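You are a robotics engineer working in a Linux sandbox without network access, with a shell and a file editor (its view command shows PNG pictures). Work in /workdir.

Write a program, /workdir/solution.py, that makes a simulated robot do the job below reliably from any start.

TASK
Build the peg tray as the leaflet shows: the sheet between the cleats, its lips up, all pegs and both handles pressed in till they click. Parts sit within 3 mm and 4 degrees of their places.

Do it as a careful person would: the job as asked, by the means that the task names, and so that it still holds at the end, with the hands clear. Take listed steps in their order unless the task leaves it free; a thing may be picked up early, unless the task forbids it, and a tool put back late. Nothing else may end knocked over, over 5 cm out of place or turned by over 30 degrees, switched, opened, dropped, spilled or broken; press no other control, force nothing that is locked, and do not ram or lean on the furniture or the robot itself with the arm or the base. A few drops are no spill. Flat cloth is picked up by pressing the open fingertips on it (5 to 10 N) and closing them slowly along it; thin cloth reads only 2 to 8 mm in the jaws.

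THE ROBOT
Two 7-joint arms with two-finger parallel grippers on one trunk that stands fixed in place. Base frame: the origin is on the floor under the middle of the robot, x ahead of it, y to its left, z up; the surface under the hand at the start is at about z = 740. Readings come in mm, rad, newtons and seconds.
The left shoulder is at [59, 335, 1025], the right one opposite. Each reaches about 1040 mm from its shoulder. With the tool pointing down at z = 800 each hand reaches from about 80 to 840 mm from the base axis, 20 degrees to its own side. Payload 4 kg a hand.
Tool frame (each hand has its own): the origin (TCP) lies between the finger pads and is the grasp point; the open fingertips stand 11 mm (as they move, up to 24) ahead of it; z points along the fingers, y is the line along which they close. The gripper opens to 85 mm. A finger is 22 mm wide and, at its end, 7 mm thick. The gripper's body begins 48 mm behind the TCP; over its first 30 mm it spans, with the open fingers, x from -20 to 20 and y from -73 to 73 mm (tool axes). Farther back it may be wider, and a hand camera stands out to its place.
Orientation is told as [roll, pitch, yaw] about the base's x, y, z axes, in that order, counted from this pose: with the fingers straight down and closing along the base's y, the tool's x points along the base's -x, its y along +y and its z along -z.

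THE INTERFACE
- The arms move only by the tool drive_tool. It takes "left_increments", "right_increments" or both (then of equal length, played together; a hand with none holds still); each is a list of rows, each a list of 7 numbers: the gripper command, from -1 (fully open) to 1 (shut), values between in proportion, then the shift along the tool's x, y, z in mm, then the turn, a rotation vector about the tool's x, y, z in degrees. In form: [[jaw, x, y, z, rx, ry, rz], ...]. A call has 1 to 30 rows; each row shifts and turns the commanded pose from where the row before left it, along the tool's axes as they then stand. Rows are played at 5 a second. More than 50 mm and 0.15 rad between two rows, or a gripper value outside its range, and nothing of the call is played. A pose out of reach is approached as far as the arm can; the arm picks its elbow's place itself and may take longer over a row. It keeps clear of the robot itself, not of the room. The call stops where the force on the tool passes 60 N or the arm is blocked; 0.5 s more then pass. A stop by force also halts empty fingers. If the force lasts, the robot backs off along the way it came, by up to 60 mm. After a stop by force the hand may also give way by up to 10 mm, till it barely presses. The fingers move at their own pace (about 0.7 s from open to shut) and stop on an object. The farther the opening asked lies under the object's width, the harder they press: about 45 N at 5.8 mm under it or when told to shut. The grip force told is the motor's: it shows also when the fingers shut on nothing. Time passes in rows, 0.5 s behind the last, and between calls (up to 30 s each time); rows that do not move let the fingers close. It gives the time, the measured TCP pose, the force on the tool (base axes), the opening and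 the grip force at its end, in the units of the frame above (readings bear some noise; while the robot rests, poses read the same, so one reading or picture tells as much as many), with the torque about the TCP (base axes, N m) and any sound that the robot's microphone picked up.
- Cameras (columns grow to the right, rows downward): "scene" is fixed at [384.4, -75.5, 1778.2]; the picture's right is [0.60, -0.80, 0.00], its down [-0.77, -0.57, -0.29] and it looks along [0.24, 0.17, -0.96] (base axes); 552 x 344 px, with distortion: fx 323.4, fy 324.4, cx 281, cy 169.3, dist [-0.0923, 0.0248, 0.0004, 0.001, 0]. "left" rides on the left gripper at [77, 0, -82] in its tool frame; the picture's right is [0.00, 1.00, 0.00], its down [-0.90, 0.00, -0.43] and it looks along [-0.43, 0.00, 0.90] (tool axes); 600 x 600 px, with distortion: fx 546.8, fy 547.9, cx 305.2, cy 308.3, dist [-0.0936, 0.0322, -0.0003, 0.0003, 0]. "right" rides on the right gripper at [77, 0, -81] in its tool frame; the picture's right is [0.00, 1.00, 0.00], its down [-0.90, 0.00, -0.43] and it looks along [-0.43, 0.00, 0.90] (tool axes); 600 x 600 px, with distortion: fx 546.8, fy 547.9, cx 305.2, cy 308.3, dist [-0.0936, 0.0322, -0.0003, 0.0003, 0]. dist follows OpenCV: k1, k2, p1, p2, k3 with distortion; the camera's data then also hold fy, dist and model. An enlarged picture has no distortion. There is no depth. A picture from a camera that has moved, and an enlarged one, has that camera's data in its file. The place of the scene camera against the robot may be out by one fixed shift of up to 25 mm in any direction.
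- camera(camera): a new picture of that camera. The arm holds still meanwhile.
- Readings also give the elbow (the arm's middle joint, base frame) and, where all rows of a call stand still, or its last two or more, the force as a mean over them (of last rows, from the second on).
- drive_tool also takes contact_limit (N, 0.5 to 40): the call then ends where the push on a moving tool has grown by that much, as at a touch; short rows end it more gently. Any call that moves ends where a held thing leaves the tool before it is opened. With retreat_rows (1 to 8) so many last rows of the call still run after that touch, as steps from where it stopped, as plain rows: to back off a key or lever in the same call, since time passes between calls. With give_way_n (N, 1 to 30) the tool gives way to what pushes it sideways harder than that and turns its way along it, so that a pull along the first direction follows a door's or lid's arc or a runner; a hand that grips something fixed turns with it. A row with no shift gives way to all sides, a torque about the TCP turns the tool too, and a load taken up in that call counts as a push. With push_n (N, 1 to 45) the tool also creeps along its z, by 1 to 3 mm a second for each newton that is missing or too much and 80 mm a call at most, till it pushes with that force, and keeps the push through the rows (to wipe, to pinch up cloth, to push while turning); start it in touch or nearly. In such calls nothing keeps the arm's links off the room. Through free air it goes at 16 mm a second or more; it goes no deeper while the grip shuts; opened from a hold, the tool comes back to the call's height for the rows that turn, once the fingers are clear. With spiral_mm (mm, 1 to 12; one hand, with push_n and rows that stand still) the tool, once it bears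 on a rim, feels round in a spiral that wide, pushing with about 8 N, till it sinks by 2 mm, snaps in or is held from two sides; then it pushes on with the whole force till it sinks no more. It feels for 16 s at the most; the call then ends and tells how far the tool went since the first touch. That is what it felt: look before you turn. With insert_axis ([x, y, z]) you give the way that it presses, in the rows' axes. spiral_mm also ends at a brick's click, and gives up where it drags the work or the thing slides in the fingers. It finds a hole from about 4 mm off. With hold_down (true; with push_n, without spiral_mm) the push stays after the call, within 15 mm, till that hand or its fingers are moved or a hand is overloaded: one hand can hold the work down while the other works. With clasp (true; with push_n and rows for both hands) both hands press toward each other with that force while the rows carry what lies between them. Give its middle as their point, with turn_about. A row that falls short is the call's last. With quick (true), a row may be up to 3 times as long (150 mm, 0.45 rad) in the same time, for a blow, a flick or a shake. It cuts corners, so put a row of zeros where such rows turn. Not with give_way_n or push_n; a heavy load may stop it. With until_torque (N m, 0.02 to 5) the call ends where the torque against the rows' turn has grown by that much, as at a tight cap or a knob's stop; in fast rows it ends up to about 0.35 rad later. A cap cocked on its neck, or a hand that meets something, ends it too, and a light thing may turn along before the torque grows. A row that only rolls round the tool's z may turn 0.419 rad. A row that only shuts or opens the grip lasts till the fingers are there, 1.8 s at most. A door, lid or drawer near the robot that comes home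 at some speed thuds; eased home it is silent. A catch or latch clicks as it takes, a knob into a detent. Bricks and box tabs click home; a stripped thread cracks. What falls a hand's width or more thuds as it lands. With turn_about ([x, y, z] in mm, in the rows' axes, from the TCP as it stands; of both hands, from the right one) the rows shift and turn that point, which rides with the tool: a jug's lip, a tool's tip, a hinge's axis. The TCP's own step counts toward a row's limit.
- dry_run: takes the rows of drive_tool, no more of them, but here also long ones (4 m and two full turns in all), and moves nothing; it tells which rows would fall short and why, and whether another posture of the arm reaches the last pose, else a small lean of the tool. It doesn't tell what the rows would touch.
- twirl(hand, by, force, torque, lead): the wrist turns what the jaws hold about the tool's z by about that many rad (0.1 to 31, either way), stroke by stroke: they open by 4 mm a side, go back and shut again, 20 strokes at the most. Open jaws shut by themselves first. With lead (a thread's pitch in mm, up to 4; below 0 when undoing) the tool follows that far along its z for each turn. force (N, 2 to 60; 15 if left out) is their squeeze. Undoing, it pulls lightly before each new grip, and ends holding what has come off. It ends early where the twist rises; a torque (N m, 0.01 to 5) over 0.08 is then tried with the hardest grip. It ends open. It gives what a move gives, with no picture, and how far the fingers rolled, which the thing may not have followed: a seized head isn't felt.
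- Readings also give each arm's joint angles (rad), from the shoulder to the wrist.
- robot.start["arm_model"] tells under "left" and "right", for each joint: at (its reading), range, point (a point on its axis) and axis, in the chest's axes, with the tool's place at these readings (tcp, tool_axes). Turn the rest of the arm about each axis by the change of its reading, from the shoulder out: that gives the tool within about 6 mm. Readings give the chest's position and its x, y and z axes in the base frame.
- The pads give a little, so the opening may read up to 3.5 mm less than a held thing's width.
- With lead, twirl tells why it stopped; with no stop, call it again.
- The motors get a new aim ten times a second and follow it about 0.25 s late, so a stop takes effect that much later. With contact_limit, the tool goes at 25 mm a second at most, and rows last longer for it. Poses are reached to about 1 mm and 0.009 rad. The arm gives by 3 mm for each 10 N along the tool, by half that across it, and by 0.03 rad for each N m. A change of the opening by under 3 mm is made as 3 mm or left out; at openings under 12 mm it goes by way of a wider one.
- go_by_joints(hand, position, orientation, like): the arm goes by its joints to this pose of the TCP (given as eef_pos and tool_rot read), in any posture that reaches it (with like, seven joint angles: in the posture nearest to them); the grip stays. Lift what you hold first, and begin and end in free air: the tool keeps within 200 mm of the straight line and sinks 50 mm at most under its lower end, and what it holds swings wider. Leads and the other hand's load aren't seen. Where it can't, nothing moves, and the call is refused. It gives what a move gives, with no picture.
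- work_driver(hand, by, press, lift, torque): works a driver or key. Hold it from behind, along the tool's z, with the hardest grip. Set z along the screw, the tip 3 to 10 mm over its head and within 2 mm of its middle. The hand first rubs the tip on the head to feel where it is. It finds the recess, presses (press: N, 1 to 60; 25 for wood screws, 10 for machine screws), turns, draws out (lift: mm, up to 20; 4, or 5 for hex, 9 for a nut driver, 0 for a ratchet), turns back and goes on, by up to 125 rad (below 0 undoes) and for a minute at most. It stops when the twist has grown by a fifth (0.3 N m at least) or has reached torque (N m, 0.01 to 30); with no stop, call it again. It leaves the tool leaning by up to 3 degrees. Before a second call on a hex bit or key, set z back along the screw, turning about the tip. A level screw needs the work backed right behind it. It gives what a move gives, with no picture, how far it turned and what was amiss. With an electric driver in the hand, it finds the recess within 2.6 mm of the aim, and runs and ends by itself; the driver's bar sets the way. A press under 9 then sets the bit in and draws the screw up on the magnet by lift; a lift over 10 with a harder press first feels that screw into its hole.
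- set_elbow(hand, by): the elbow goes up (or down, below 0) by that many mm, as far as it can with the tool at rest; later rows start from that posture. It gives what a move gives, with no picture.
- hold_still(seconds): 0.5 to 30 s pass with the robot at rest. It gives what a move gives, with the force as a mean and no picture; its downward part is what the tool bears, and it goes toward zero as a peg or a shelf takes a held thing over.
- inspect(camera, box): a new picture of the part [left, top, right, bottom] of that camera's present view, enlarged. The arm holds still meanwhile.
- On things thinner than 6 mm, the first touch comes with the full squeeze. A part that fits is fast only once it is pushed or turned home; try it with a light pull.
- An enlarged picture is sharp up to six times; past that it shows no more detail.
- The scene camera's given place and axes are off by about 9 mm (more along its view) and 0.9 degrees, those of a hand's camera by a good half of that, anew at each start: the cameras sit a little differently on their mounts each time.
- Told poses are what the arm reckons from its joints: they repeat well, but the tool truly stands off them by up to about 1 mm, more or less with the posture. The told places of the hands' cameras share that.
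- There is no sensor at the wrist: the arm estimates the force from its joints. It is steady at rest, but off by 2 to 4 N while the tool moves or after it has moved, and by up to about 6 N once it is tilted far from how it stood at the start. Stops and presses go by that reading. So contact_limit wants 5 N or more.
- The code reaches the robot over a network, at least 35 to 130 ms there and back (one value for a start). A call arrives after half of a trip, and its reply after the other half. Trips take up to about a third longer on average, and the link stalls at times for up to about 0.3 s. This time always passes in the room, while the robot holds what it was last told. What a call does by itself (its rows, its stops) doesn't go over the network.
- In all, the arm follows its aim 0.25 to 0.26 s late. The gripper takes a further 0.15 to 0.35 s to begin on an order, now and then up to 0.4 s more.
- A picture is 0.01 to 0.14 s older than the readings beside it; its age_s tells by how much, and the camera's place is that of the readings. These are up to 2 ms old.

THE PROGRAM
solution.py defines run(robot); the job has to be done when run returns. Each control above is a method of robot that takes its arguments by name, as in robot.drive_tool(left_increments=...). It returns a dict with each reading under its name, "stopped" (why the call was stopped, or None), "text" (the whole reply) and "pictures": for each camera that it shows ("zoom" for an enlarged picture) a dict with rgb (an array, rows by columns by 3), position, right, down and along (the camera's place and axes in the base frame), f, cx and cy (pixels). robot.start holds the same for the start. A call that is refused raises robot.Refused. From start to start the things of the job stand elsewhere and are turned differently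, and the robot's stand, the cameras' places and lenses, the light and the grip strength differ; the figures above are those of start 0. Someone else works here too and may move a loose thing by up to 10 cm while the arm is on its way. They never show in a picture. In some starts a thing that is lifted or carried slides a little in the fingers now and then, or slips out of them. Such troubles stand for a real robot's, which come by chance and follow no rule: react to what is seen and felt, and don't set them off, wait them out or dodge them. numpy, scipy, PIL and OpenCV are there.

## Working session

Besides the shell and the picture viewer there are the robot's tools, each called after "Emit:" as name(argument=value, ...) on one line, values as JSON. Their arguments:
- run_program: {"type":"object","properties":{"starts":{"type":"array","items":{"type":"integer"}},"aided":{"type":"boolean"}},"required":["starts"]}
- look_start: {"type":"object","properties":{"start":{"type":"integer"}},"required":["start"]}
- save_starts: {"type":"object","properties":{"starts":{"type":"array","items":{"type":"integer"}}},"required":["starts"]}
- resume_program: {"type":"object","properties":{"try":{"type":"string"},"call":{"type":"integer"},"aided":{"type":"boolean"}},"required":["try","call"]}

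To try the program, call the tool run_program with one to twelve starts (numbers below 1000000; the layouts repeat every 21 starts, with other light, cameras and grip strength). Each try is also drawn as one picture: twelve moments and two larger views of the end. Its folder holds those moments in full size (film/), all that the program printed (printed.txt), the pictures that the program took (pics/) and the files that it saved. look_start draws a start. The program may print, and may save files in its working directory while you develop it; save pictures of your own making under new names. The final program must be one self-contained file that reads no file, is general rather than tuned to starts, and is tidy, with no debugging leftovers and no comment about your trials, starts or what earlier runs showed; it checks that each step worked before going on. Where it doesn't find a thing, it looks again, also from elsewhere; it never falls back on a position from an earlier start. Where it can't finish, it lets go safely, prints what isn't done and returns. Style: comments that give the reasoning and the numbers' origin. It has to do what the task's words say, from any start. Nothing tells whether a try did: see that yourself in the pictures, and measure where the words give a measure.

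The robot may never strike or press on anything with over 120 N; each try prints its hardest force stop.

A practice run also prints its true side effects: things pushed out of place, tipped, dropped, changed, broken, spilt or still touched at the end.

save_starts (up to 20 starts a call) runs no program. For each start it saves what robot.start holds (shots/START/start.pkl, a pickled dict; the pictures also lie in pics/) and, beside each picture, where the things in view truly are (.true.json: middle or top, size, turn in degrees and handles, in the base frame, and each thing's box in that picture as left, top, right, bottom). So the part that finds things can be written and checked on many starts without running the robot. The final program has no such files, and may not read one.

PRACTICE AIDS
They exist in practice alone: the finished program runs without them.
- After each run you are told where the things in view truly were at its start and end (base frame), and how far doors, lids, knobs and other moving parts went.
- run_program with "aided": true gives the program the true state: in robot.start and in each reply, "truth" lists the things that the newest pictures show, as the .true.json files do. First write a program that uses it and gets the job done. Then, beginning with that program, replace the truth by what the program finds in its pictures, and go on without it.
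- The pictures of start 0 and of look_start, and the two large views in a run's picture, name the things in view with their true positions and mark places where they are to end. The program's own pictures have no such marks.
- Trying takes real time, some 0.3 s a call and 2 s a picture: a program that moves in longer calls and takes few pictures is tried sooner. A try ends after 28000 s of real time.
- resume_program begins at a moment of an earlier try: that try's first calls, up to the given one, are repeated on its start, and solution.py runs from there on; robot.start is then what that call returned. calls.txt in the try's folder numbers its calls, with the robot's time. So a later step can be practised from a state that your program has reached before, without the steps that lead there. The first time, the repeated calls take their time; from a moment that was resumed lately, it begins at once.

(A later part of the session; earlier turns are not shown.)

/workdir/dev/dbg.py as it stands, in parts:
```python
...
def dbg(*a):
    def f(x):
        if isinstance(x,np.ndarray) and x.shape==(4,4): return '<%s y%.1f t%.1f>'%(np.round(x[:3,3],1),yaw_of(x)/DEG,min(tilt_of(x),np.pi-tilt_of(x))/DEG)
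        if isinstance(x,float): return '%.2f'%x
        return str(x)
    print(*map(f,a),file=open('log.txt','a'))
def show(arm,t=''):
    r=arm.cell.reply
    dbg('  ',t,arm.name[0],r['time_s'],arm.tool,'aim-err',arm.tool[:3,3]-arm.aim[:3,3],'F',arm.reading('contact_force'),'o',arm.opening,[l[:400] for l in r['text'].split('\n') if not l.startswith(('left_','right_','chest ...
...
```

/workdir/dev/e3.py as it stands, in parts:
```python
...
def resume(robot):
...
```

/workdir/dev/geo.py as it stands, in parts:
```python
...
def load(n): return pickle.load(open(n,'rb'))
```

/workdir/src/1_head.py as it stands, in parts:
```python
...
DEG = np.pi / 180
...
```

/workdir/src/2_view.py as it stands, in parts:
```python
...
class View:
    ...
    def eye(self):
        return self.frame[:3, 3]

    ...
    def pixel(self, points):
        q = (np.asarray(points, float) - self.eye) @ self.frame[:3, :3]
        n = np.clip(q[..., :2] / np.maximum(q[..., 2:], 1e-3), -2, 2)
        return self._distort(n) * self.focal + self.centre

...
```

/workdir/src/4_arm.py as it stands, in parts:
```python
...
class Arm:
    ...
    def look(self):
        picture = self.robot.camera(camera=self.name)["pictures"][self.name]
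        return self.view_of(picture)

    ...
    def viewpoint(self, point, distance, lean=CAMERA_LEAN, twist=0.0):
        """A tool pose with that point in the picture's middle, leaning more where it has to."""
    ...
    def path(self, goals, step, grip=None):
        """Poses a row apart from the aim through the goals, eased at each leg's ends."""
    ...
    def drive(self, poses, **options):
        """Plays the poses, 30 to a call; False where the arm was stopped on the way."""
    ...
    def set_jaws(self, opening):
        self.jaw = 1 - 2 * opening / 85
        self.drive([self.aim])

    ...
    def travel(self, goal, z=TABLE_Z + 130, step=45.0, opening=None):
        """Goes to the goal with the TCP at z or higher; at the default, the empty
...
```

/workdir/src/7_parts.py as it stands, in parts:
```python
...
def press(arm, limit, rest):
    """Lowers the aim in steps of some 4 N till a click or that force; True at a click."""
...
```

```bash
cd /workdir; cat src/3_solid.py src/4_arm.py
```

```text
def lathe(profile, at=(0, 0, 0)):
    """Points of a round, convex piece with this (radius, height) profile."""
    return np.concatenate([circle(48) * r + z * UP for r, z in profile]) + at


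def rod(a, b):
    """Points of a piece of the handle's wire from a to b, with round ends."""
    ball = lathe([(BAR_R * np.cos(t), BAR_R * np.sin(t)) for t in np.linspace(-90, 90, 13) * DEG])
    return np.r_[ball + a, ball + b]


class Solid:
    """A peg or a handle: convex pieces whose outline is laid on the edges in a picture."""

    def __init__(self, body, pins):
        self.body, self.pins = body, pins

    def outline(self, view, frame, sunk):
        """Points (own axes) where the line of sight grazes it, and the outline's normals there.
        The pins of a sunk part are in their holes."""
        hulls = []
        for piece in self.body + ([] if sunk else self.pins):
            px = view.pixel(apply(frame, piece))
            order = cv2.convexHull(px.astype(np.float32), returnPoints=False)[:, 0]
            sides = np.roll(px[order], -1, 0) - px[order]
            hulls.append((piece[order], px[order], sides, unit(sides[:, ::-1] * [1, -1])))
        spacing = max(1.5 * view.scale(frame[:3, 3]), 2.0)
        points, normals = [], []
        for own, (corners, px, sides, outward) in enumerate(hulls):
            run = np.r_[0, np.cumsum(np.linalg.norm(sides, axis=1))]
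            at = np.arange(0, run[-1], spacing)
            k = np.searchsorted(run, at, "right") - 1
            part = ((at - run[k]) / np.maximum(run[k + 1] - run[k], 1e-9))[:, None]
            here = px[k] + part * sides[k]
            free = np.ones(len(at), bool)
            for other, (_, px2, _, outward2) in enumerate(hulls):
                if other != own:
                    free &= (here @ outward2.T - (px2 * outward2).sum(1)).max(1) > -0.1
            points.append((corners[k] + part * (np.roll(corners, -1, 0)[k] - corners[k]))[free])
            normals.append(outward[k][free])
        points, normals = np.concatenate(points), np.concatenate(normals)
        seen = view.shows(apply(frame, points))
        return points[seen], normals[seen]

    def fit(self, views, frame, freedom, reach=3.0, sunk=False):
        """The pose that fits the outline, and the share of the outline that lies on an edge.

        reach is how many mm off frame may be; freedom is how far each of its six numbers
        may stray. Only the first view is trusted for the place: a further one, from the
        other hand, may be off by some 2 mm and mainly tells the turn.
        """
        x = np.zeros(6 + 2 * len(views))

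        def seen_at(x, v, points):
            slack = x[6 + 2 * v:8 + 2 * v] * (2.0 * views[v].scale(frame[:3, 3]) if v else 0)
            return views[v].pixel(apply(nudged(frame, x[:6] * freedom), points)) + slack

        for first, window in ((True, 1.2), (False, 0.8), (False, 0.4)):
            matches, count = [], 0
            for v, view in enumerate(views):
                points, normals = self.outline(view, nudged(frame, x[:6] * freedom), sunk)
                if len(points) < 8:
                    return frame, 0.0
                pixels, scale = seen_at(x, v, points), view.scale(frame[:3, 3])
                if first:
                    some = slice(None, None, 1 + len(points) // 80)
                    pixels = pixels + view.best_shift(pixels[some], normals[some], reach * scale)
                edge, found = view.edges(pixels, normals, 1.5 + window * scale)
                matches.append((v, points[found], normals[found], edge[found]))
                count += len(points)

            def misses(x):
                return np.concatenate([((seen_at(x, v, points) - edge) * normals).sum(1)
                                       for v, points, normals, edge in matches])

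            # Least squares, weighted anew each time so that stray edges count little.
            weight = np.ones(len(misses(x)))
            for _ in range(4):
                x = least_squares(lambda x: np.r_[misses(x) * weight, x], x, method="lm").x
                weight = 1 / np.sqrt(1 + (misses(x) / (0.7 if first else 0.4)) ** 2)
        on_edge = abs(misses(x)) < 0.6 + 0.1 * views[0].scale(frame[:3, 3])
        return nudged(frame, x[:6] * freedom), on_edge.sum() / count


def make_peg():
    dome = [(HEAD_R * np.cos(t), HEAD_SIDE + (HEAD_TOP - HEAD_SIDE) * np.sin(t))
            for t in np.linspace(0, 90, 9) * DEG]
    stem = [(STEM_R, 0), (STEM_R, 1.5 - STEM_LONG), (STEM_R - 1.5, -STEM_LONG)]
    return Solid([lathe([(HEAD_R, 0)] + dome)], [lathe(stem)])


def make_handle():
    bend = [np.array([LEG_X - BEND_R + BEND_R * np.sin(t), 0, BAR_Z - BEND_R + BEND_R * np.cos(t)])
            for t in np.linspace(0, 90, 5) * DEG] + [np.array([LEG_X, 0, BAR_R])]
    line = [p * [-1, 1, 1] for p in bend[::-1]] + bend
    feet = [(-LEG_X, 0, 0), (LEG_X, 0, 0)]
    pin = [(PIN_R, 0), (PIN_R, 1 - PIN_LONG), (PIN_R - 1, -PIN_LONG)]
    return Solid([rod(a, b) for a, b in zip(line, line[1:])]
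                 + [lathe([(COLLAR_R, 0), (COLLAR_R, 2)], at) for at in feet],
                 [lathe(pin, at) for at in feet])


PEG, HANDLE = make_peg(), make_handle()


# ---------------------------------------------------------------- arms

def attitude(yaw, lean):
    """Tool axes: pointing down, turned by yaw, then tipped by the level rotation vector lean."""
    return turn([lean[0], lean[1], 0]) @ turn(yaw * UP) @ POINTING_DOWN


def yaw_and_lean(axes):
    about = np.cross(-UP, axes[:, 2])
    lean = unit(about) * np.arctan2(np.linalg.norm(about), -axes[2, 2])
    return yaw_of(turn(-lean) @ axes @ POINTING_DOWN), lean[:2]


def leaning(heading, angle):
    """The lean that points the fingers that way."""
    return angle * np.array([np.sin(heading), -np.cos(heading)])


class Arm:
    """One arm with its hand and camera. Rows are relative, so it keeps track of its aim."""

    def __init__(self, cell, name):
        self.cell, self.robot, self.name = cell, cell.robot, name
        self.shoulder = SHOULDER[name]
        self.side = 1 if name == "left" else -1
        self.aim, self.aim_checks = self.tool, 9
        self.jaw = 1 - 2 * min(self.opening, 85) / 85
        self.mount = inverse(self.tool) @ told_frame(self.robot.start["pictures"][name])
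        self.mount_error = np.zeros(6)

    def reading(self, key):
        return self.cell.reply[f"{self.name}_{key}"]

    @property
    def tool(self):
        axes = Rotation.from_euler("xyz", self.reading("tool_rot")).as_matrix() @ POINTING_DOWN
        return pose(self.reading("eef_pos"), axes)

    @property
    def opening(self):
        return self.reading("opening")

    def look(self):
        picture = self.robot.camera(camera=self.name)["pictures"][self.name]
        return self.view_of(picture)

    def view_of(self, picture):
        return View(picture, self.mount_error, told_frame(picture) @ inverse(self.mount), self.opening)

    def bearing(self, point):
        return np.arctan2(*(point - self.shoulder)[1::-1])

    @staticmethod
    def wrist(tool):
        return tool[:3, 3] - WRIST_BACK * tool[:3, 2]

    def stretch(self, tool):
        return np.linalg.norm(self.wrist(tool) - self.shoulder)

    def twist(self, tool):
        """The hand's turn from the middle of the last joint's range, where the camera is on
        the side away from the shoulder. The joint ends at 175 degrees either way, and the
        elbow's place adds up to some 20."""
        x, y, _ = (self.wrist(tool) - self.shoulder) @ tool[:3, :3]
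        return np.arctan2(y, x)

    def reaches(self, *tools):
        return all(self.stretch(t) <= ARM_REACH and abs(self.twist(t)) < 150 * DEG for t in tools)

    def outward(self, point, lean, twist=0.0):
        """Tool axes with the fingers leaning away from the shoulder, toward that point."""
        bearing = self.bearing(point)
        return attitude(bearing + np.pi + twist, leaning(bearing, lean))

    def viewpoint(self, point, distance, lean=CAMERA_LEAN, twist=0.0):
        """A tool pose with that point in the picture's middle, leaning more where it has to."""
        for more in np.arange(0, 40, 3) * DEG:
            axes = self.outward(point, lean + more, twist)
            eye = point - distance * (axes @ self.mount[:3, 2])
            tool = pose(eye - axes @ self.mount[:3, 3], axes)
            if self.stretch(tool) < ARM_REACH - 15:
                break
        return tool

    def leg(self, start, goal, twist, grip):
        """The way between two poses as a function of 0 to 1. The hand turns the way round that
        keeps the last joint (now at twist) in its range, and draws in where it would overreach.
        With a grip, the held part goes straight and stays level."""
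        held = pose(axes=POINTING_DOWN) if grip is None else grip
        a, b = start @ held, goal @ held
        (yaw, lean), (end_yaw, end_lean) = (yaw_and_lean(f[:3, :3] @ POINTING_DOWN) for f in (a, b))
        needed = self.bearing(self.wrist(goal)) - self.bearing(self.wrist(start)) + self.twist(goal) - twist
        by = wrap(end_yaw - yaw)
        if abs(by) > 10 * DEG:
            by = needed + wrap(by - needed)
        limit = max(ARM_REACH, self.stretch(start), self.stretch(goal)) + 3

        def at(s):
            axes = attitude(yaw + s * by, lean + s * (end_lean - lean)) @ POINTING_DOWN
            tool = pose(a[:3, 3] + s * (b - a)[:3, 3], axes) @ inverse(held)
            inward = unit((self.shoulder - self.wrist(tool)) * [1, 1, 0])
            return shifted(tool, max(self.stretch(tool) - limit, 0) * inward)
        return at

    def path(self, goals, step, grip=None):
        """Poses a row apart from the aim through the goals, eased at each leg's ends."""
        joint = -self.side * self.reading("joint angles")[6]
        start, poses = self.aim, []
        twist = joint + wrap(self.twist(start) - joint)
        for goal in goals:
            at, shares = self.leg(start, goal, twist, grip), np.linspace(0, 1, 21)
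            gaps = np.array([gap(at(a), at(b)) for a, b in zip(shares, shares[1:])])
            # A row takes 50 mm and 0.15 rad at most; slow moves turn slowly too.
            rows = np.r_[0, np.cumsum((gaps / [step, min(0.135, 0.004 * step)]).max(1) + 1e-9)]
            count = int(np.ceil(rows[-1] + 1.0))
            pace = np.minimum(1, 0.5 * np.minimum(np.arange(count) + 1, count - np.arange(count)))
            poses += [at(s) for s in np.interp(np.cumsum(pace) / pace.sum() * rows[-1], rows, shares)]
            start, twist = goal, self.twist(goal)
        return poses

    def rows(self, poses):
        rows = []
        for a, b in zip([self.aim] + poses, poses):
            move = inverse(a) @ b
            spin = Rotation.from_matrix(move[:3, :3]).as_rotvec(degrees=True)
            rows.append([float(v) for v in (self.jaw, *move[:3, 3], *spin)])
        return rows

    def drive(self, poses, **options):
        """Plays the poses, 30 to a call; False where the arm was stopped on the way."""
        for first in range(0, len(poses), 30):
            some = poses[first:first + 30]
            reply = self.cell.note(self.robot.drive_tool(**{f"{self.name}_increments": self.rows(some)}, **options))
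            short = "out of reach" in reply["text"]
            if reply["stopped"] or short or "push_n" in options:
                self.aim, self.aim_checks = self.tool, 1
                if short:
                    show(self, "SHORT")
                    raise Setback(f"the {self.name} arm can't reach there")
                return not reply["stopped"]
            self.aim = some[-1]
        return True

    def go(self, *goals, step=45.0, grip=None):
        """Moves through free air and comes to rest."""
        poses = self.path(goals, step, grip)
        if not self.drive(poses + poses[-1:]):
            show(self, "STOPPED")
            raise Setback(f"the {self.name} arm met something on its way")
        # After a stop the aim is known only from one reading. The arm comes to rest about
        # 0.5 mm to any side of its aim, so the mean of the next readings tells it better.
        if gap(self.aim, self.tool)[0] > 3:
            self.aim, self.aim_checks = self.tool, 1
        elif self.aim_checks < 6:
            self.aim_checks += 1
            off = inverse(self.aim) @ self.tool
            self.aim = nudged(self.aim, np.r_[off[:3, 3], Rotation.from_matrix(off[:3, :3]).as_rotvec()]
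                              / self.aim_checks)

    def settle(self, goal, step=12.0, grip=None):
        """Goes to the goal, then leads the aim by what the arm has stopped short."""
        self.go(goal, step=step, grip=grip)
        for _ in range(3):
            distance, angle = gap(self.tool, goal)
            if distance < 0.45 and angle < 0.2 * DEG:
                break
            self.drive([goal @ inverse(self.tool) @ self.aim] * 2)

    def feel(self, goal, limit=8.0, step=3.0):
        """Moves slowly toward the goal; True where it touched something first."""
        return not self.drive(self.path([goal], step), contact_limit=limit)

    def set_jaws(self, opening):
        self.jaw = 1 - 2 * opening / 85
        self.drive([self.aim])

    def lifted(self, z):
        """The aim, raised straight up to z at least, as far as the arm reaches."""
        rise = max(z - self.aim[2, 3], 0.0)
        while rise > 0 and self.stretch(shifted(self.aim, rise * UP)) > ARM_REACH + 14:
            rise -= 5
        return shifted(self.aim, max(rise, 0.0) * UP)

    def travel(self, goal, z=TABLE_Z + 130, step=45.0, opening=None):
        """Goes to the goal with the TCP at z or higher; at the default, the empty
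        fingers pass 40 mm over the handles. The jaws change once it is there."""
        legs = [self.lifted(z)] if self.aim[2, 3] < z - 1 else []
        if goal[2, 3] < z - 1:
            legs.append(shifted(goal, (z - goal[2, 3]) * UP))
        self.go(*legs, goal, step=step)
        if opening is not None and abs(self.opening - opening) > 3:
            self.set_jaws(opening)

    def park(self):
        """Out to its own side, clear of the other arm and of the work."""
        bearing = self.side * 30 * DEG
        point = np.r_[self.shoulder[:2] + 560 * np.array([np.cos(bearing), np.sin(bearing)]), TABLE_Z + 270]
        goal = pose(point, self.outward(point, 10 * DEG))
        if gap(self.aim, goal)[0] > 10:
            self.travel(goal)
```

```bash
cd /workdir; cat src/5_cell.py src/6_sheet.py
```

```text
# ---------------------------------------------------------------- the job

def nearest_turn(frame, like):
    """The frame, or the same turned by half a turn, whichever is more like the other."""
    return frame if frame[:3, 0] @ like[:3, 0] >= 0 else frame @ upright(0, 0, 0, np.pi)


class Cell:
    def __init__(self, robot):
        self.robot, self.reply = robot, robot.start
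        self.left, self.right = Arm(self, "left"), Arm(self, "right")
        self.board = None
        self.clicks = 0

    def note(self, reply):
        self.reply = reply
        self.clicks += reply["text"].count("snap")
        return reply

    def other(self, arm):
        return self.right if arm is self.left else self.left

    def places(self, arm, first=None):
        """Where to look for a thing: where it is expected, then all over the arm's part of the table."""
        around = grid((690, 600, 820), arm.side * np.array([180, 500, -100, 700]), TABLE_Z)
        if first is None:
            return list(around)
        return [first] + sorted(around, key=lambda p: np.linalg.norm(p - first))

    def find_plate(self, arm, plate, z, expected):
        """Seeks the board or the sheet; gives its pose and a view of it from straight above."""
        self.other(arm).park()
        for point in self.places(arm, expected):
            for _ in range(3):
                arm.travel(arm.viewpoint(point, 440), opening=85)
                view = arm.look()
                found = plate.search(view, z)
                if found is None:
                    break
                if np.linalg.norm(found[:2, 3] - point[:2]) < 40:
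                    measured = plate.measure(view, found, 7)[0]
                    # Once it is built, no hole of the board is left to be seen.
                    if measured is not None or plate is BOARD:
                        return (found if measured is None else measured), view
                    break
                point = found[:3, 3]
        raise Setback("the board isn't to be seen" if plate is BOARD else "the sheet isn't to be seen")

    def keep_board(self, frame):
        """The board keeps the sense that it was first given, so its holes keep their numbers."""
        self.board = frame if self.board is None else nearest_turn(frame, self.board)
        return self.board

    def find_board(self, arm):
        frame, view = self.find_plate(arm, BOARD, BOARD_Z, None if self.board is None else self.board[:3, 3])
        # The sheet may lie a little askew, so only the handles' holes tell the board's place for sure.
        ends = BOARD_ENDS.measure(view, frame, 3)[0]
        self.keep_board(frame if ends is None else ends)
        return view

    def calibrate(self, arm):
        """Finds how the hand camera really sits (some 5 mm and half a degree off) from
        views of the bare board's holes with the hand turned and leaned in different ways."""
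        view = self.find_board(arm)
        views, start = [view], self.board
        for distance, lean, twist in ((360, 20, -80), (340, 42, 0), (360, 20, 80), (230, 25, 0)):
            arm.travel(arm.viewpoint(start[:3, 3], distance, lean * DEG, twist * DEG))
            views.append(arm.look())
        sightings = [BOARD.measure(view, start, 15)[1] for view in views]
        if sum(len(seen) >= 4 for seen in sightings) < 4:
            raise Setback("too few of the board's holes were seen")
        # Spreads from the task: the mount's error, and that of each told pose; holes are found to 0.2 px.
        mount, told = np.repeat([4.0, 0.4 * DEG], 3), np.repeat([0.5, 0.08 * DEG], 3)

        def misses(x):
            board, out = nudged(start, x[6:12] * FLAT), []
            for view, seen, slip in zip(views, sightings, x[12:].reshape(-1, 6)):
                view.frame = nudged(view.told, x[:6] * mount + slip * told)
                out += [(view.pixel(apply(board, BOARD.holes[i])) - px) / 0.2 for i, px in seen.items()]
            return np.r_[np.concatenate(out), x]

        fit = least_squares(misses, np.zeros(12 + 6 * len(views)), method="lm")
        if abs(fit.x[12:]).max() > 4.5:
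            raise Setback("the views of the board don't agree")
        arm.mount_error = fit.x[:6] * mount
        self.keep_board(nudged(start, fit.x[6:12] * FLAT))
        dbg("calibrated", arm.name, arm.mount_error[:3], arm.mount_error[3:] / DEG, "slip", abs(fit.x[12:]).max(), "rms", fit.fun[:-len(fit.x)].std() * 0.2, [len(s) for s in sightings], self.board)




# ---------------------------------------------------------------- the sheet

def lip_grip(side, flip, lean):
    """The tool in the sheet's frame, gripping the middle of a lip. The fingers' lowest corner
    is 6.5 mm over the sheet's underside, to clear the 4 mm cleat beside the lip."""
    axes = turn([0, lean, 0]) @ turn(flip * UP) @ POINTING_DOWN
    tip = np.array([0, side * LIP_Y, 3.0 + 11 * abs(np.sin(lean))])
    return pose(tip - FINGERTIP * axes[:, 2], axes)


def plan_sheet(cell, sheet):
    """The arm, its place on the sheet, and the sheet's half turn on the board: the grip
    that leans and turns least and stays out of the other hand's line of sight."""
    plans = []
    for arm, side, flip, half, lean in itertools.product(
            (cell.left, cell.right), (-1, 1), (0, np.pi), (0, np.pi), np.arange(-30, 31, 5) * DEG):
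        hold = lip_grip(side, flip, lean)
        pick, place = sheet @ hold, cell.board @ upright(0, 0, 0, half) @ hold
        if arm.reaches(shifted(pick, 60 * UP), shifted(place, 60 * UP)):
            in_sight = unit(cell.other(arm).shoulder - cell.board[:3, 3]) @ (place - cell.board)[:3, 3] / LIP_Y
            cost = abs(lean) + 0.1 * abs(arm.twist(pick) - arm.twist(place)) + 0.15 * in_sight
            plans.append((cost, arm, hold, half))
    if not plans:
        raise Setback("the sheet is out of reach")
    return min(plans, key=lambda plan: plan[0])[1:]


def measure_sheet(view, guess, reach):
    """The pose of the sheet's underside from its holes, which are seen on its top; or None."""
    top = SHEET.measure(view, nudged(guess, [0, 0, SHEET_THICK, 0, 0, 0]), reach, LOOSE, 4)[0]
    if top is not None and reach > 3:
        top = SHEET.measure(view, top, 2, LOOSE, 4)[0]
    return None if top is None else nudged(top, [0, 0, -SHEET_THICK, 0, 0, 0])


def lay_sheet(cell):
    top, _ = cell.find_plate(cell.left, SHEET, TABLE_Z + SHEET_THICK, np.array([720, 520, TABLE_Z]))
    sheet = shifted(top, -SHEET_THICK * UP)
    arm, hold, half = plan_sheet(cell, sheet)
    eye = cell.other(arm)
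    dbg("sheet", sheet, "plan", arm.name, hold, half)
    eye.travel(eye.viewpoint(cell.board[:3, 3], 450, 65 * DEG))
    board = BOARD.measure(eye.look(), cell.board, 5, LOOSE, 5)[0]
    dbg("board", board, cell.board)
    pick = sheet @ hold
    arm.travel(shifted(pick, 60 * UP), opening=25)
    view = arm.look()
    dbg("holes", list(SHEET.sightings(view, top, 3)))
    arm.settle(pick)
    arm.set_jaws(0)
    grip, shut = inverse(arm.tool) @ sheet, arm.opening
    arm.go(shifted(arm.aim, 65 * UP), step=10)
    lip = apply(hold, FINGERTIP * UP)
    droop = np.sign(lip[1]) * (arm.opening - shut + 0.2) / (18 - lip[2])
    dbg("droop", droop / DEG, arm.reading("grasp_force"))
    grip = grip @ pose(lip) @ pose(axes=turn([droop, 0, 0])) @ pose(-lip)
    goal = board @ upright(0, 0, 0, half)
    arm.go(shifted(sheet, 65 * UP) @ inverse(grip), shifted(goal, 45 * UP) @ inverse(grip), step=20, grip=grip)
    show(arm, "carried")
    for height in (12, 7, 7, 7, 7, 7):
        seen = measure_sheet(eye.look(), arm.tool @ grip, 12)
        off = inverse(goal) @ seen
        dbg("sheet in board", off, "slid", inverse(arm.tool @ grip) @ seen)
        if off[2, 3] < 9 and abs(off[:2, 3]).max() < 0.35 and abs(yaw_of(off)) < 0.15 * DEG:
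            break
        grip = inverse(arm.tool) @ seen
        arm.go(shifted(goal, height * UP) @ inverse(seen) @ arm.aim, step=8, grip=grip)
    touched = arm.feel(shifted(arm.aim, -12 * UP), 6, 1.5)
    dbg("down", touched, inverse(goal) @ measure_sheet(eye.look(), goal, 5))
    arm.set_jaws(16)
    arm.go(shifted(arm.aim, 60 * UP), step=15)
    dbg("laid", inverse(goal) @ measure_sheet(eye.look(), goal, 5))
```

```bash
cd /workdir; cat src/7_parts.py src/9_run.py; cat dev/dbg.py dev/mk.sh dev/state.py dev/e3.py dev/lib.py
```

```text
# ---------------------------------------------------------------- pegs and handles

SLIDE_ON_TOP = np.array([9, 9, 1e-3, 1e-6, 1e-6, 0.2])


def plan_peg(cell, peg, seat):
    """Arm, its place on the peg, and peg and seat turned to face that arm. At the least lean
    the camera looks straight down on peg and hole."""
    for lean, arm in itertools.product(CAMERA_LEAN + np.arange(0, 16, 3) * DEG, (cell.left, cell.right)):
        axes = attitude(np.pi, leaning(0, lean))
        hold = pose((2.8 + 11 * np.sin(lean)) * UP - FINGERTIP * axes[:, 2], axes)
        ends = [upright(*f[:3, 3], arm.bearing(f[:3, 3])) for f in (peg, seat)]
        if arm.reaches(*(shifted(f @ hold, 30 * UP) for f in ends)):
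            return arm, hold, *ends
    raise Setback("a peg is out of reach")


def plan_handle(cell, handle, seat):
    plans = []
    for arm, half, flip in itertools.product((cell.left, cell.right), (0, np.pi), (0, np.pi)):
        turned = seat @ upright(0, 0, 0, half)
        for along, across in itertools.product(np.arange(-45, 46, 3) * DEG, np.arange(-36, 37, 3) * DEG):
            axes = turn([across, 0, 0]) @ turn([0, along, 0]) @ turn(flip * UP) @ POINTING_DOWN
            hold = pose(BAR_Z * UP - 10 * axes[:, 2], axes)
            ends = [shifted(f @ hold, 30 * UP) for f in (handle, turned)]
            # With the camera on the low side it would come near the work.
            if axes[2, 0] > -0.45 and arm.reaches(*ends):
                cost = np.hypot(along, 1.3 * across) + 0.05 * sum(abs(arm.twist(t)) for t in ends)
                plans.append((cost, arm, hold, handle, turned))
    if not plans:
        raise Setback("a handle is out of reach")
    return min(plans, key=lambda plan: plan[0])[1:]


def pegs_in(view):
    fits = [PEG.fit([view], upright(*p[:2], PEG_STAND_Z), SLIDE_ON_TOP, 4, True)
            for p in spots(view, PEG_STAND_Z + HEAD_SIDE)]
    return [frame for frame, share in fits if share > 0.55]


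def handles_in(view):
    fits = [HANDLE.fit([view], shifted(f, -BAR_Z * UP), SLIDE_ON_TOP, 7, True) for f in bars(view, HANDLE_STAND_Z + BAR_Z)]
    dbg("handle fits", *[x for f in fits for x in f])
    return [frame for frame, share in fits if share > 0.45]


def find_parts(cell, finder, first):
    arm = cell.right
    cell.left.park()
    for point in cell.places(arm, first):
        arm.travel(arm.viewpoint(point, 420), opening=85)
        found = finder(arm.look())
        if found:
            return found
    raise Setback("no more parts are to be seen")


def press(arm, limit, rest):
    """Lowers the aim in steps of some 4 N till a click or that force; True at a click."""
    clicks = arm.cell.clicks
    while arm.cell.clicks == clicks and arm.reading("contact_force")[2] - rest < limit:
        arm.drive([shifted(arm.aim, -3 * UP)] * 3)
        arm.log.append("%.1f/%.0f,%.0f,%.0f%s" % ((arm.tool @ arm.G)[2, 3] - arm.Z, *arm.reading("contact_force"), "*" * (arm.cell.clicks - clicks)))
        if gap(arm.aim, arm.tool)[0] > 45 or (arm.tool @ arm.G)[2, 3] - arm.Z < -14:
            break
    return arm.cell.clicks > clicks


def insert(arm, grip, seat, pin_long, rim_at):
    above = shifted(seat, (pin_long + 3) * UP) @ inverse(grip)
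    arm.go(shifted(above, 12 * UP), step=20, grip=grip)
    arm.settle(above, grip=grip)
    arm.log, arm.G, arm.Z = [], grip, seat[2, 3]
    arm.look(); held_truth(arm, grip)
    rest = arm.reading("contact_force")[2]
    clicked = press(arm, 8, rest)
    if not clicked and (arm.tool @ grip)[2, 3] - seat[2, 3] > rim_at:
        clicks = arm.cell.clicks
        arm.drive([arm.aim] * 2, push_n=12, spiral_mm=4, insert_axis=[float(x) for x in -UP @ arm.tool[:3, :3]])
        show(arm, "spiral")
        clicked = arm.cell.clicks > clicks
    clicked = clicked or press(arm, 0.7 * arm.reading("grasp_force"), rest)
    if clicked:
        press(arm, arm.reading("contact_force")[2] - rest + 5, rest)
    dbg("pressed", clicked, " ".join(arm.log), "at", inverse(seat) @ arm.tool @ grip)
    arm.drive(arm.path([arm.tool], 5))
    return clicked


def tamp(arm, point, below):
    """Presses on a part with the fingertips, 5 mm apart so that it is centred between them."""
    axes = arm.aim[:3, :3]
    corner = np.array([np.clip(-200 * axes[2, 0], -11, 11), 0, FINGERTIP])
    onward = unit(axes[:, 2] - axes[2, 0] * 0 - (axes[:, 2] @ unit(axes[:, 0] * [1, 1, 0])) * unit(axes[:, 0] * [1, 1, 0]))
    touch = pose(point - below * onward - axes @ corner, axes)
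    arm.go(shifted(arm.aim, 32 * UP), step=15)
    arm.set_jaws(5)
    arm.settle(shifted(touch, 9 * UP))
    arm.log, arm.G, arm.Z = [], np.eye(4), touch[2, 3]
    clicked = press(arm, 50, arm.reading("contact_force")[2])
    dbg("tamped", clicked, " ".join(arm.log), arm.opening)
    arm.look()
    arm.drive(arm.path([arm.tool], 5))
    return clicked


def fit_peg(cell, hole, peg):
    view = cell.find_board(cell.left)
    seat = cell.board @ upright(*PEG_HOLES[hole][:2], SHEET_THICK)
    px = rim(view, seat, np.zeros(3), SHEET_HOLE_R, 3)
    askew = np.zeros(3) if px is None else view.at_height(px, seat[2, 3]) - seat[:3, 3]
    arm, hold, peg, seat = plan_peg(cell, peg, seat)
    dbg("PEG", hole, arm.name, hold, "board", cell.board, "askew", askew)
    cell.other(arm).park()
    back = -70 * (peg @ hold)[:3, 2]
    arm.travel(shifted(peg @ hold, back), z=TABLE_Z + 110, opening=35)
    peg, share = PEG.fit([arm.look()], peg, SLIDE_ON_TOP * [1, 1, 1, 1, 1, 0], 5, True)
    arm.go(shifted(peg @ hold, 25 * UP), step=20)
    arm.settle(peg @ hold)
    arm.set_jaws(0)
    grip = inverse(arm.tool) @ peg
    arm.go(shifted(arm.aim, 20 * UP), step=6)
    view = arm.look()
    held, share2 = PEG.fit([view], view.tool @ grip, np.array([3, 1, 1e-3, 1e-6, 1e-6, 1e-6]), 3, True)
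    dbg("peg", peg, share, "held", inverse(view.tool @ grip) @ held, share2)
    held_truth(arm, grip)
    grip = inverse(view.tool) @ held
    back = -70 * (seat @ hold)[:3, 2]
    arm.travel(shifted(seat @ inverse(grip), back), z=TABLE_Z + 110, step=30)
    view = arm.look()
    held, share2 = PEG.fit([view], view.tool @ grip, np.array([3, 0.3, 1e-3, 1e-6, 1e-6, 1e-6]), 3, True)
    px = rim(view, seat, np.zeros(3), SHEET_HOLE_R, 6)
    if px is None:
        raise Setback("the hole isn't where it was")
    moved = view.at_height(px, seat[2, 3]) - 0.7 * askew - seat[:3, 3]
    dbg("hole", moved, "held", inverse(view.tool @ grip) @ held, share2)
    clicked = insert(arm, grip, shifted(seat, moved), STEM_LONG, 9.5)
    arm.set_jaws(35)
    arm.go(shifted(arm.aim, 40 * UP), step=20)
    return clicked


def pin_view(frame, grip):
    """A tool pose from which its camera sees both holes at frame, past the held handle."""
    ahead = np.sign(grip[0, 0])
    return frame @ upright(-45 * ahead, 0, 75) @ upright(0, 0, 0) @ inverse(grip)


def fit_handle(cell, end, handles):
    cell.find_board(cell.left)
    seats = [cell.board @ upright(x, 0, 0, np.pi / 2) for x in (-157, 157)]
    handle = handles.pop(0)
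    arm, hold, handle, seat = plan_handle(cell, handle, seats[end])
    dbg("HANDLE", end, arm.name, hold, handle, seat)
    cell.other(arm).park()
    arm.travel(arm.viewpoint(handle[:3, 3], 260), opening=85)
    handle, share = HANDLE.fit([arm.look()], handle, SLIDE_ON_TOP, 5, True)
    arm.travel(shifted(handle @ hold, 40 * UP), opening=26)
    arm.settle(handle @ hold)
    arm.set_jaws(0)
    gripped = arm.tool
    grip = inverse(gripped) @ handle
    arm.go(shifted(arm.aim, 18 * UP), step=5)
    arm.go(shifted(arm.aim, 52 * UP), step=15)
    arm.go(pin_view(handle, grip), step=20)
    view = arm.look()
    socket = PIN_HOLES.measure(view, handle, 4, FLAT + [0, 0, 0.5, 0, 0, 0])[0]
    dbg("handle", handle, share, "socket", socket)
    if socket is not None:
        grip = inverse(gripped) @ socket
    held_truth(arm, grip)
    arm.go(pin_view(seat, grip), step=25, grip=grip)
    view = arm.look()
    found = PIN_HOLES.measure(view, seat, 5, FLAT + [0, 0, 0.5, 0, 0, 0])[0]
    dbg("seat", seat, "found", found)
    clicked = insert(arm, grip, seat if found is None else found, PIN_LONG, 8.5)
    arm.set_jaws(26)
    if not clicked:
        clicked = tamp(arm, apply(arm.tool @ grip, BAR_Z * UP), 4.3)
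    arm.go(shifted(arm.aim, 40 * UP), step=20)
    return clicked


def run(robot):
    cell = Cell(robot)
    cell.calibrate(cell.right)
    cell.calibrate(cell.left)
    lay_sheet(cell)
    import pickle; c=cell; pickle.dump((c.board,c.left.mount,c.right.mount,c.left.mount_error,c.right.mount_error),open('state.pkl','wb'))
    pegs = find_parts(cell, pegs_in, np.array([620, -125, TABLE_Z]))
    handles = find_parts(cell, handles_in, np.array([740, -125, TABLE_Z]))
    dbg("pegs", *pegs, "handles", *handles)
    pegs.sort(key=lambda p: -p[1, 3])
    handles.sort(key=lambda p: -p[1, 3])
    done = [fit_peg(cell, hole, peg) for hole, peg in zip(range(6), pegs)]
    far = int((cell.board[:3, 3] - SHOULDER["right"]) @ cell.board[:3, 0] > 0)
    done += [fit_handle(cell, end, handles) for end in (far, 1 - far)]
    cell.find_board(cell.left)
    cell.left.park()
    print("done", done)
np.set_printoptions(precision=2,suppress=True,linewidth=200)
def dbg(*a):
    def f(x):
        if isinstance(x,np.ndarray) and x.shape==(4,4): return '<%s y%.1f t%.1f>'%(np.round(x[:3,3],1),yaw_of(x)/DEG,min(tilt_of(x),np.pi-tilt_of(x))/DEG)
        if isinstance(x,float): return '%.2f'%x
        return str(x)
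    print(*map(f,a),file=open('log.txt','a'))
def show(arm,t=''):
    r=arm.cell.reply
    dbg('  ',t,arm.name[0],r['time_s'],arm.tool,'aim-err',arm.tool[:3,3]-arm.aim[:3,3],'F',arm.reading('contact_force'),'o',arm.opening,[l[:400] for l in r['text'].split('\n') if not l.startswith(('left_','right_','chest','time_s')) and 'joints allow' not in l] or '')
def truth(cell,name):
    print('   truth',[(t['centre'],t['yaw'],t['tilt'],t['foot_top_z']) for t in cell.reply.get('truth',[]) if name in t['name']])

def held_truth(arm,grip):
    p=arm.tool@grip; T=arm.cell.robot.hold_still(seconds=0.5).get('truth',[])
    T=[t for t in T if ('peg' in t['name'] or 'handle' in t['name']) and np.linalg.norm(np.array(t['centre'])-p[:3,3])<40]
    for t in T[:]:
        c=apply(p,[0,0,3.5 if 'peg' in t['name'] else 19]); d=(np.array(t['centre'])-c)
        if np.linalg.norm(d)<20: dbg('   true-believed',d@p[:3,:3],'tilt',t['tilt'],'yaw',t['yaw'],yaw_of(p)/DEG)
#!/bin/bash
# usage: mk.sh [experiment.py]
cd /workdir; cat src/[1-8]*.py dev/dbg.py ${1:-src/9_run.py} > solution.py; python3 -m py_compile solution.py
import sys,pickle,numpy as np
# prints a resume() helper with the state of a run baked in
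st=pickle.load(open(sys.argv[1]+'/state.pkl','rb'))
print("STATE=",[np.asarray(s).tolist() for s in st])
print('''
def resume(robot):
    board,lm,rm,le,re=[np.array(s) for s in STATE[:5]]
    r=robot.hold_still(seconds=0.5)
    r['pictures']={n:robot.camera(camera=n)['pictures'][n] for n in ('left','right')}
    robot.start=r
    c=Cell(robot); c.board=board
    c.left.mount_error,c.right.mount_error=le,re
    c.left.aim_checks=c.right.aim_checks=1
    return c
''')
STATE= [[[0.3519064982091475, -0.9360351577361693, 1.1421930848238392e-09, 681.676482366083], [0.9360351577361692, 0.3519064982091476, 2.6590892941213386e-10, 186.02937304150043], [-6.508452754448036e-10, 9.755578041262766e-10, 0.9999999999999998, 756.0000137634671], [0.0, 0.0, 0.0, 1.0]], [[0.00022515663788324005, -0.9031688753956411, -0.4292853734068542, 76.19999999999993], [0.9999991701892621, 0.0007478745784098896, -0.0010489539564320968, 0.09999999999999432], [0.0012684341828262892, -0.4292847810022957, 0.9031682943253354, -80.99999999999989], [0.0, 0.0, 0.0, 1.0]], [[0.0008960203978540951, -0.9023091588999674, -0.431088597521067, 76.91842301365892], [0.9999986963374972, 0.0013875713300903405, -0.0008258142109725998, -0.17699993716664153], [0.0013433059047597267, -0.4310872955806488, 0.9023092258855657, -81.47695914866995], [0.0, 0.0, 0.0, 1.0]], [-2.3576404468529213, 0.34687266453216703, 6.358793332212413, 0.008951694794409364, 0.0020935724981766585, -0.00013709110043607923], [6.6759287479474, 0.18733833515422482, 5.061016186559462, -0.011737257825079556, -0.006903907512020491, 0.00831332659184547]]

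def resume(robot):
    board,lm,rm,le,re=[np.array(s) for s in STATE[:5]]
    r=robot.hold_still(seconds=0.5)
    r['pictures']={n:robot.camera(camera=n)['pictures'][n] for n in ('left','right')}
    robot.start=r
    c=Cell(robot); c.board=board
    c.left.mount_error,c.right.mount_error=le,re
    c.left.aim_checks=c.right.aim_checks=1
    return c

def run(robot):
    c=resume(robot); a=c.right; o=c.left
    P=np.array([637.,38,776])
    t=o.viewpoint(P,330,80*DEG); o.travel(t,opening=85)
    def zoom():
        v=o.look(); px=v.pixel(P); o.robot.inspect(camera='left',box=[int(px[0]-120),int(px[1]-120),int(px[0]+120),int(px[1]+120)])
    zoom(); show(a)
    a.jaw=1; a.log,a.G,a.Z=[],np.eye(4),811-0.6
    press(a,22,0); dbg(*a.log); zoom()
    a.drive(a.path([a.tool],5)); a.set_jaws(26); show(a); zoom()
    a.set_jaws(0); show(a); a.log=[]
    press(a,26,0); dbg(*a.log); zoom()
    a.drive(a.path([a.tool],5)); a.set_jaws(26); show(a)
import pickle,json,time,sys,glob,os
for _f in sorted(glob.glob('/workdir/src/[1-8]*.py')): exec(compile(open(_f).read(),_f,'exec'))
np.set_printoptions(precision=2,suppress=True,linewidth=200)
def tool(s,h): return pose(s[h+'_eef_pos'],Rotation.from_euler('xyz',s[h+'_tool_rot']).as_matrix()@POINTING_DOWN)
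def ld(n,h=None,corr=np.zeros(6)):
    p,s,_=pickle.load(open(f'/workdir/runs/{n}.pkl','rb')); return View(p,corr,tool(s,h) if h else None,s[h+'_opening'] if h else 85)
def draw(v,items,im=None):
    im=v.rgb.astype(np.uint8).copy() if im is None else im
    for S,f,sunk in items:
        p,n=S.outline(v,f,sunk)
        for q in v.pixel(apply(f,p)): cv2.circle(im,(int(round(q[0]*16)),int(round(q[1]*16))),14,(255,0,0),-1,cv2.LINE_AA,4)
    return im
def save(ims,cols=3,name='/tmp/a.png'):
    ims=list(ims)
    while len(ims)%cols: ims.append(0*ims[0])
    cv2.imwrite(name,np.vstack([np.hstack(ims[k:k+cols]) for k in range(0,len(ims),cols)])[...,::-1])
def fmt(f): return '%s yaw %.1f tilt %.1f'%(f[:3,3],yaw_of(f)/DEG,tilt_of(f)/DEG)
def run_dir(n): return sorted(glob.glob('/workdir/runs/%03d_*'%n if isinstance(n,int) else '/workdir/runs/%03d_start%d'%n))[0]
def pics(n,h=''): return sorted(f[:-4] for f in glob.glob(run_dir(n)+'/pics/*%s*.png'%h))
def lp(f,corr=np.zeros(6),opening=85):
    p=json.load(open(f+'.json')); p['rgb']=cv2.imread(f+'.png')[...,::-1].copy()
    h=f.split('_')[-1]; t=None
    if h in('left','right'):
        m=pose([77,0,-81.5],np.array([[0,1,0],[-.9026,0,-.4305],[-.4305,0,.9026]]).T); t=told_frame(p)@inverse(m)
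    return View(p,corr,t,opening)
def sheetpics(fs,cols=4,size=400):
    ims=[]
    for f in fs:
        im=cv2.resize(cv2.imread(f+'.png')[...,::-1],(size,size),interpolation=cv2.INTER_AREA).copy(); cv2.putText(im,os.path.basename(f),(5,20),0,.6,(255,0,255),2); ims.append(im)
    save(ims,cols)
```

View /workdir/start0/pics/000_scene.png

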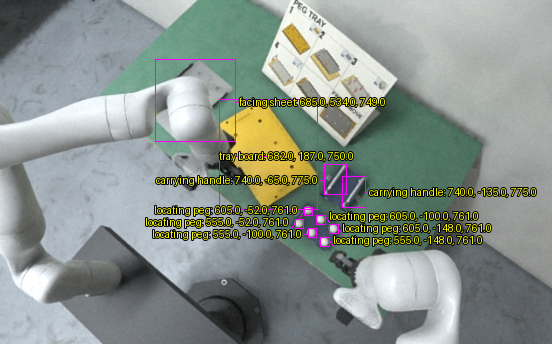

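```bash
cd /workdir; ls runs/015_start0 runs/016_start0; sed -n 345,385p runs/015_start0/calls.txt | cut -c1-220; grep -n -A14 HANDLE runs/015_start0/log.txt | cut -c1-420 | head -40
```

```text
runs/015_start0:
calls.txt
film
film.png
log.txt
pics
printed.txt
solution.py
state.pkl

runs/016_start0:
calls.txt
film
film.png
log.txt
pics
printed.txt
solution.py
345 520.1 s drive_tool
346 520.2 s camera
347 521.4 s hold_still
348 523.8 s drive_tool
349 523.9 s camera
350 525.8 s drive_tool
351 527.2 s drive_tool
352 528.2 s drive_tool
353 529.2 s drive_tool
354 530.2 s drive_tool
355 530.3 s camera
356 531.4 s hold_still
357 532.6 s drive_tool
358 533.8 s drive_tool
359 535.0 s drive_tool
360 536.2 s drive_tool
361 540.2 s drive_tool
362 541.4 s drive_tool
363 542.6 s drive_tool
364 543.8 s drive_tool
365 545.0 s drive_tool
366 546.2 s drive_tool
367 547.5 s drive_tool
368 548.6 s drive_tool
369 550.1 s drive_tool
370 551.3 s drive_tool
371 552.5 s drive_tool
372 553.7 s drive_tool
373 554.9 s drive_tool
374 556.1 s drive_tool
375 557.5 s drive_tool
376 559.7 s drive_tool
377 561.3 s drive_tool
378 562.7 s drive_tool
379 563.9 s drive_tool
380 564.9 s drive_tool
381 565.9 s drive_tool
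382 566.9 s drive_tool
383 568.1 s drive_tool
384 569.3 s drive_tool
385 570.5 s drive_tool
51:HANDLE 1 left <[-5.9  2.9 51.6] y14.6 t40.9> <[902.2 -23.4 756. ] y11.4 t0.0> <[744.7 329.7 756. ] y-20.0 t0.0>
52-handle <[908.7 -20.7 756. ] y11.0 t0.0> 0.11 socket None
53-seat <[744.7 329.7 756. ] y-20.0 t0.0> found <[744.9 330.2 756.1] y-19.9 t0.0>
54-pressed False 10.7/2,-2,-1 7.6/3,-2,-2 4.8/3,-1,-3 1.6/4,-0,-1 -1.2/3,-2,-2 -4.4/2,-0,-1 -7.8/2,-0,-1 -10.9/1,-0,-1 -13.7/1,-1,-2 -16.8/1,-2,-1 -19.7/0,-1,-1 at <[ -0.8   0.6 -19.7] y-0.2 t0.1>
55-tamped False 6.2/3,-2,-2 3.3/1,-2,-0 0.6/3,0,-1 -2.6/3,-0,-0 -5.7/2,-1,0 -8.6/0,-0,0 -11.7/1,-2,-1 -14.9/1,0,-1 6.10
56:HANDLE 0 right <[-1.   0.  53.9] y-0.0 t6.0> <[740.1 -66.1 756. ] y0.7 t0.0> <[637.8  34.3 756. ] y-20.0 t0.0>
57-handle <[740.3 -65.7 756. ] y0.2 t0.0> 0.54 socket None
58-   true-believed [-0.4   0.13  0.4 ] tilt 0 yaw -90.00 0.28
59-seat <[637.8  34.3 756. ] y-20.0 t0.0> found None
60-   true-believed [-0.09  0.07  0.7 ] tilt 0 yaw -110.00 -19.88
61-   spiral r 540.20 <[636.4  39.3 811. ] y-20.4 t8.1> aim-err [0. 0. 0.] F [0.1, 0.2, 0.7] o 9.50 ['the right tool went since the first touch: [-1.6, 3.2, -9.2]', 'stopped in row 2 (right hand): it sank and bears again, or is held from two sides; the commanded pose is now the measured one']
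62-pressed False 10.9/-1,-0,1 10.6/-1,-0,4 10.5/-1,-0,7 9.9/-2,-0,11 0.6/-1,-0,4 0.5/-2,-1,8 0.3/-2,-2,12 -0.4/-3,-1,15 -0.6/-4,-2,18 -0.7/-6,-3,22 -0.8/-8,-4,27 -2.3/-10,-4,29 -4.5/-7,-4,30 -7.5/-6,-5,31 -10.2/-6,-4,30 -12.9/-6,-4,30 -24.9/0,-1,19 at <[  3.9   7.5 -24.9] y-0.7 t2.8>
63-tamped True 10.8/-6,1,14 10.7/-7,0,18 10.5/-9,-1,21 9.8/-10,0,23 6.0/-7,0,22 3.0/-6,0,23 -0.0/-6,-2,23* 9.90
```

```bash
cd /workdir; sed -i 's/t=o.viewpoint(P,330,80\*DEG)/t=o.viewpoint(P,400,68*DEG)/' dev/e3.py; sed -i 's/px\[0\]-120/px[0]-100/;s/px\[1\]-120/px[1]-100/;s/px\[0\]+120/px[0]+100/;s/px\[1\]+120/px[1]+100/' dev/e3.py; dev/mk.sh dev/e3.py
```

```text
(no output)
```

Emit:
resume_program(try="015_start0", call=361, aided=true)

```text
start 0: the program crashed; ended at 544 s after 4 calls; force stops 0; side effects: pt handle0 is still touched; picture: runs/017_start0/film.png
truly, at the start (base frame, mm): tray board middle [682.0, 187.0, 750.0], turned -110.0 degrees; facing sheet middle [685.0, 534.0, 749.0], turned 174.0 degrees; locating peg middle [555.0, -52.0, 761.0], turned -90.0 degrees; locating peg middle [555.0, -100.0, 761.0], turned -90.0 degrees; locating peg middle [555.0, -148.0, 761.0], turned -90.0 degrees; locating peg middle [605.0, -52.0, 761.0], turned -90.0 degrees; locating peg middle [605.0, -100.0, 761.0], turned -90.0 degrees; locating peg middle [605.0, -148.0, 761.0], turned -90.0 degrees; carrying handle middle [740.0, -65.0, 775.0], turned -90.0 degrees; carrying handle middle [740.0, -135.0, 775.0], turned -90.0 degrees
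truly, at the end (base frame, mm): tray board middle [691.0, 184.0, 750.0], turned -110.0 degrees; facing sheet middle [692.0, 183.0, 765.0], turned 70.0 degrees; locating peg middle [703.0, 73.0, 762.0], turned -75.0 degrees; locating peg middle [645.0, 200.0, 762.0], turned -62.0 degrees; locating peg middle [679.0, 294.0, 761.0], turned -50.0 degrees; locating peg middle [611.0, 106.0, 762.0], turned -78.0 degrees; locating peg middle [771.0, 261.0, 762.0], turned -54.0 degrees; carrying handle middle [637.0, 37.0, 777.0], turned -110.0 degrees; carrying handle middle [740.0, -135.0, 775.0], turned -90.0 degrees; leaflet middle [1016.0, 180.0, 873.0], turned -97.0 degrees
Traceback (most recent call last):
  File "solution.py", line 1065, in run
    t=o.viewpoint(P,400,68*DEG); o.travel(t,opening=85)
                                 ~~~~~~~~^^^^^^^^^^^^^^
  File "solution.py", line 672, in travel
    self.go(*legs, goal, step=step)
    ~~~~~~~^^^^^^^^^^^^^^^^^^^^^^^^
  File "solution.py", line 629, in go
    if not self.drive(poses + poses[-1:]):
           ~~~~~~~~~~^^^^^^^^^^^^^^^^^^^^
  File "solution.py", line 621, in drive
    raise Setback(f"the {self.name} arm can't reach there")
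<run_path>.Setback: the left arm can't reach there
```

```bash
cd /workdir; cat runs/017_start0/log.txt | cut -c1-900; python3 - <<'E'
import pickle
s=pickle.load(open('shots/0/start.pkl','rb'))
for j in s['arm_model']['left']['joints'] if 'joints' in s['arm_model']['left'] else [s['arm_model']['left']]: print(j)
E
```

```text
   SHORT l 544.10 <[465.  258.6 979.6] y-6.4 t52.3> aim-err [0. 0. 0.] F [1.3, -1.3, -0.6] o 85.10 ['left hand out of reach, approached as far as the arm can: row 9 (row 9: joint 4 at its end (1 is at the shoulder); short by 10.0 mm and 0.035 rad)']
{'at': [-0.17139, 0.58172, -0.85713, 1.4015, 0.43878, 1.35595, 2.44608], 'range': [[-3.05433, 3.05433], [-2.19911, 2.19911], [-3.05433, 3.05433], [0.03491, 2.53073], [-3.05433, 3.05433], [-2.04204, 2.04204], [-3.05433, 3.05433]], 'point': [[60.0, 330.0, -128.4], [59.1, 335.3, 0.0], [171.9, 361.3, 175.8], [282.5, 376.2, 354.2], [435.5, 240.8, 312.3], [514.8, 174.3, 289.7], [514.6, 174.1, 122.2]], 'axis': [[0.0, 0.0, -1.0], [-0.1705, 0.9854, 0.0], [0.5414, 0.0937, 0.8355], [0.5108, 0.7527, -0.4154], [0.7495, -0.6266, -0.2137], [0.6414, 0.7672, -0.0004], [-0.0006, 0.0, -1.0]], 'slides': [False, False, False, False, False, False, False], 'tcp': [514.5, 174.1, -19.8], 'tool_axes': [[-1.0, 0.0008, 0.0006], [0.0008, 1.0, 0.0], [-0.0006, 0.0, -1.0]]}
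```

```bash
cd /workdir; python3 dev/state.py runs/015_start0 > dev/e3.py; cat >> dev/e3.py <<'E'
def tr(c,t=''):
    T=c.robot.camera(camera='right').get('truth',[])
    dbg('  truth',t,[(x['name'],x['centre'],x['yaw'],x['tilt'],x.get('foot_top_z')) for x in T if 'handle' in x['name'] or 'board' in x['name']])
def run(robot):
    c=resume(robot); a=c.right; o=c.left
    P=np.array([637.,38,776])
    t=o.viewpoint(P,300,30*DEG,140*DEG); o.travel(t,opening=85)
    def zoom():
        v=o.look(); px=v.pixel(P); o.robot.inspect(camera='left',box=[int(px[0]-120),int(px[1]-120),int(px[0]+120),int(px[1]+120)])
    zoom(); show(a); tr(c)
    a.jaw=1; a.log,a.G,a.Z=[],np.eye(4),811-0.6
    press(a,22,0); dbg(*a.log); zoom(); tr(c)
    a.drive(a.path([a.tool],5)); a.set_jaws(26); show(a); zoom(); tr(c)
    a.set_jaws(0); show(a); a.log=[]; tr(c)
    press(a,26,0); dbg(*a.log); zoom(); tr(c)
    a.drive(a.path([a.tool],5)); a.set_jaws(26); show(a); tr(c)
E
dev/mk.sh dev/e3.py
```

```text
(no output)
```

Emit:
resume_program(try="015_start0", call=361, aided=true)

```text
start 0: the program ran to its end; ended at 559 s after 28 calls; force stops 0; side effects: none; picture: runs/018_start0/film.png
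truly, at the start (base frame, mm): tray board middle [682.0, 187.0, 750.0], turned -110.0 degrees; facing sheet middle [685.0, 534.0, 749.0], turned 174.0 degrees; locating peg middle [555.0, -52.0, 761.0], turned -90.0 degrees; locating peg middle [555.0, -100.0, 761.0], turned -90.0 degrees; locating peg middle [555.0, -148.0, 761.0], turned -90.0 degrees; locating peg middle [605.0, -52.0, 761.0], turned -90.0 degrees; locating peg middle [605.0, -100.0, 761.0], turned -90.0 degrees; locating peg middle [605.0, -148.0, 761.0], turned -90.0 degrees; carrying handle middle [740.0, -65.0, 775.0], turned -90.0 degrees; carrying handle middle [740.0, -135.0, 775.0], turned -90.0 degrees
truly, at the end (base frame, mm): tray board middle [691.0, 185.0, 750.0], turned -110.0 degrees; facing sheet middle [692.0, 185.0, 765.0], turned 70.0 degrees; locating peg middle [704.0, 74.0, 762.0], turned -75.0 degrees; locating peg middle [646.0, 202.0, 762.0], turned -62.0 degrees; locating peg middle [680.0, 296.0, 761.0], turned -50.0 degrees; locating peg middle [612.0, 108.0, 762.0], turned -78.0 degrees; locating peg middle [738.0, 168.0, 762.0], turned -66.0 degrees; locating peg middle [772.0, 262.0, 762.0], turned -54.0 degrees; carrying handle middle [638.0, 37.0, 775.0], turned -110.0 degrees; carrying handle middle [740.0, -135.0, 775.0], turned -90.0 degrees; leaflet middle [1016.0, 180.0, 873.0], turned -97.0 degrees
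```

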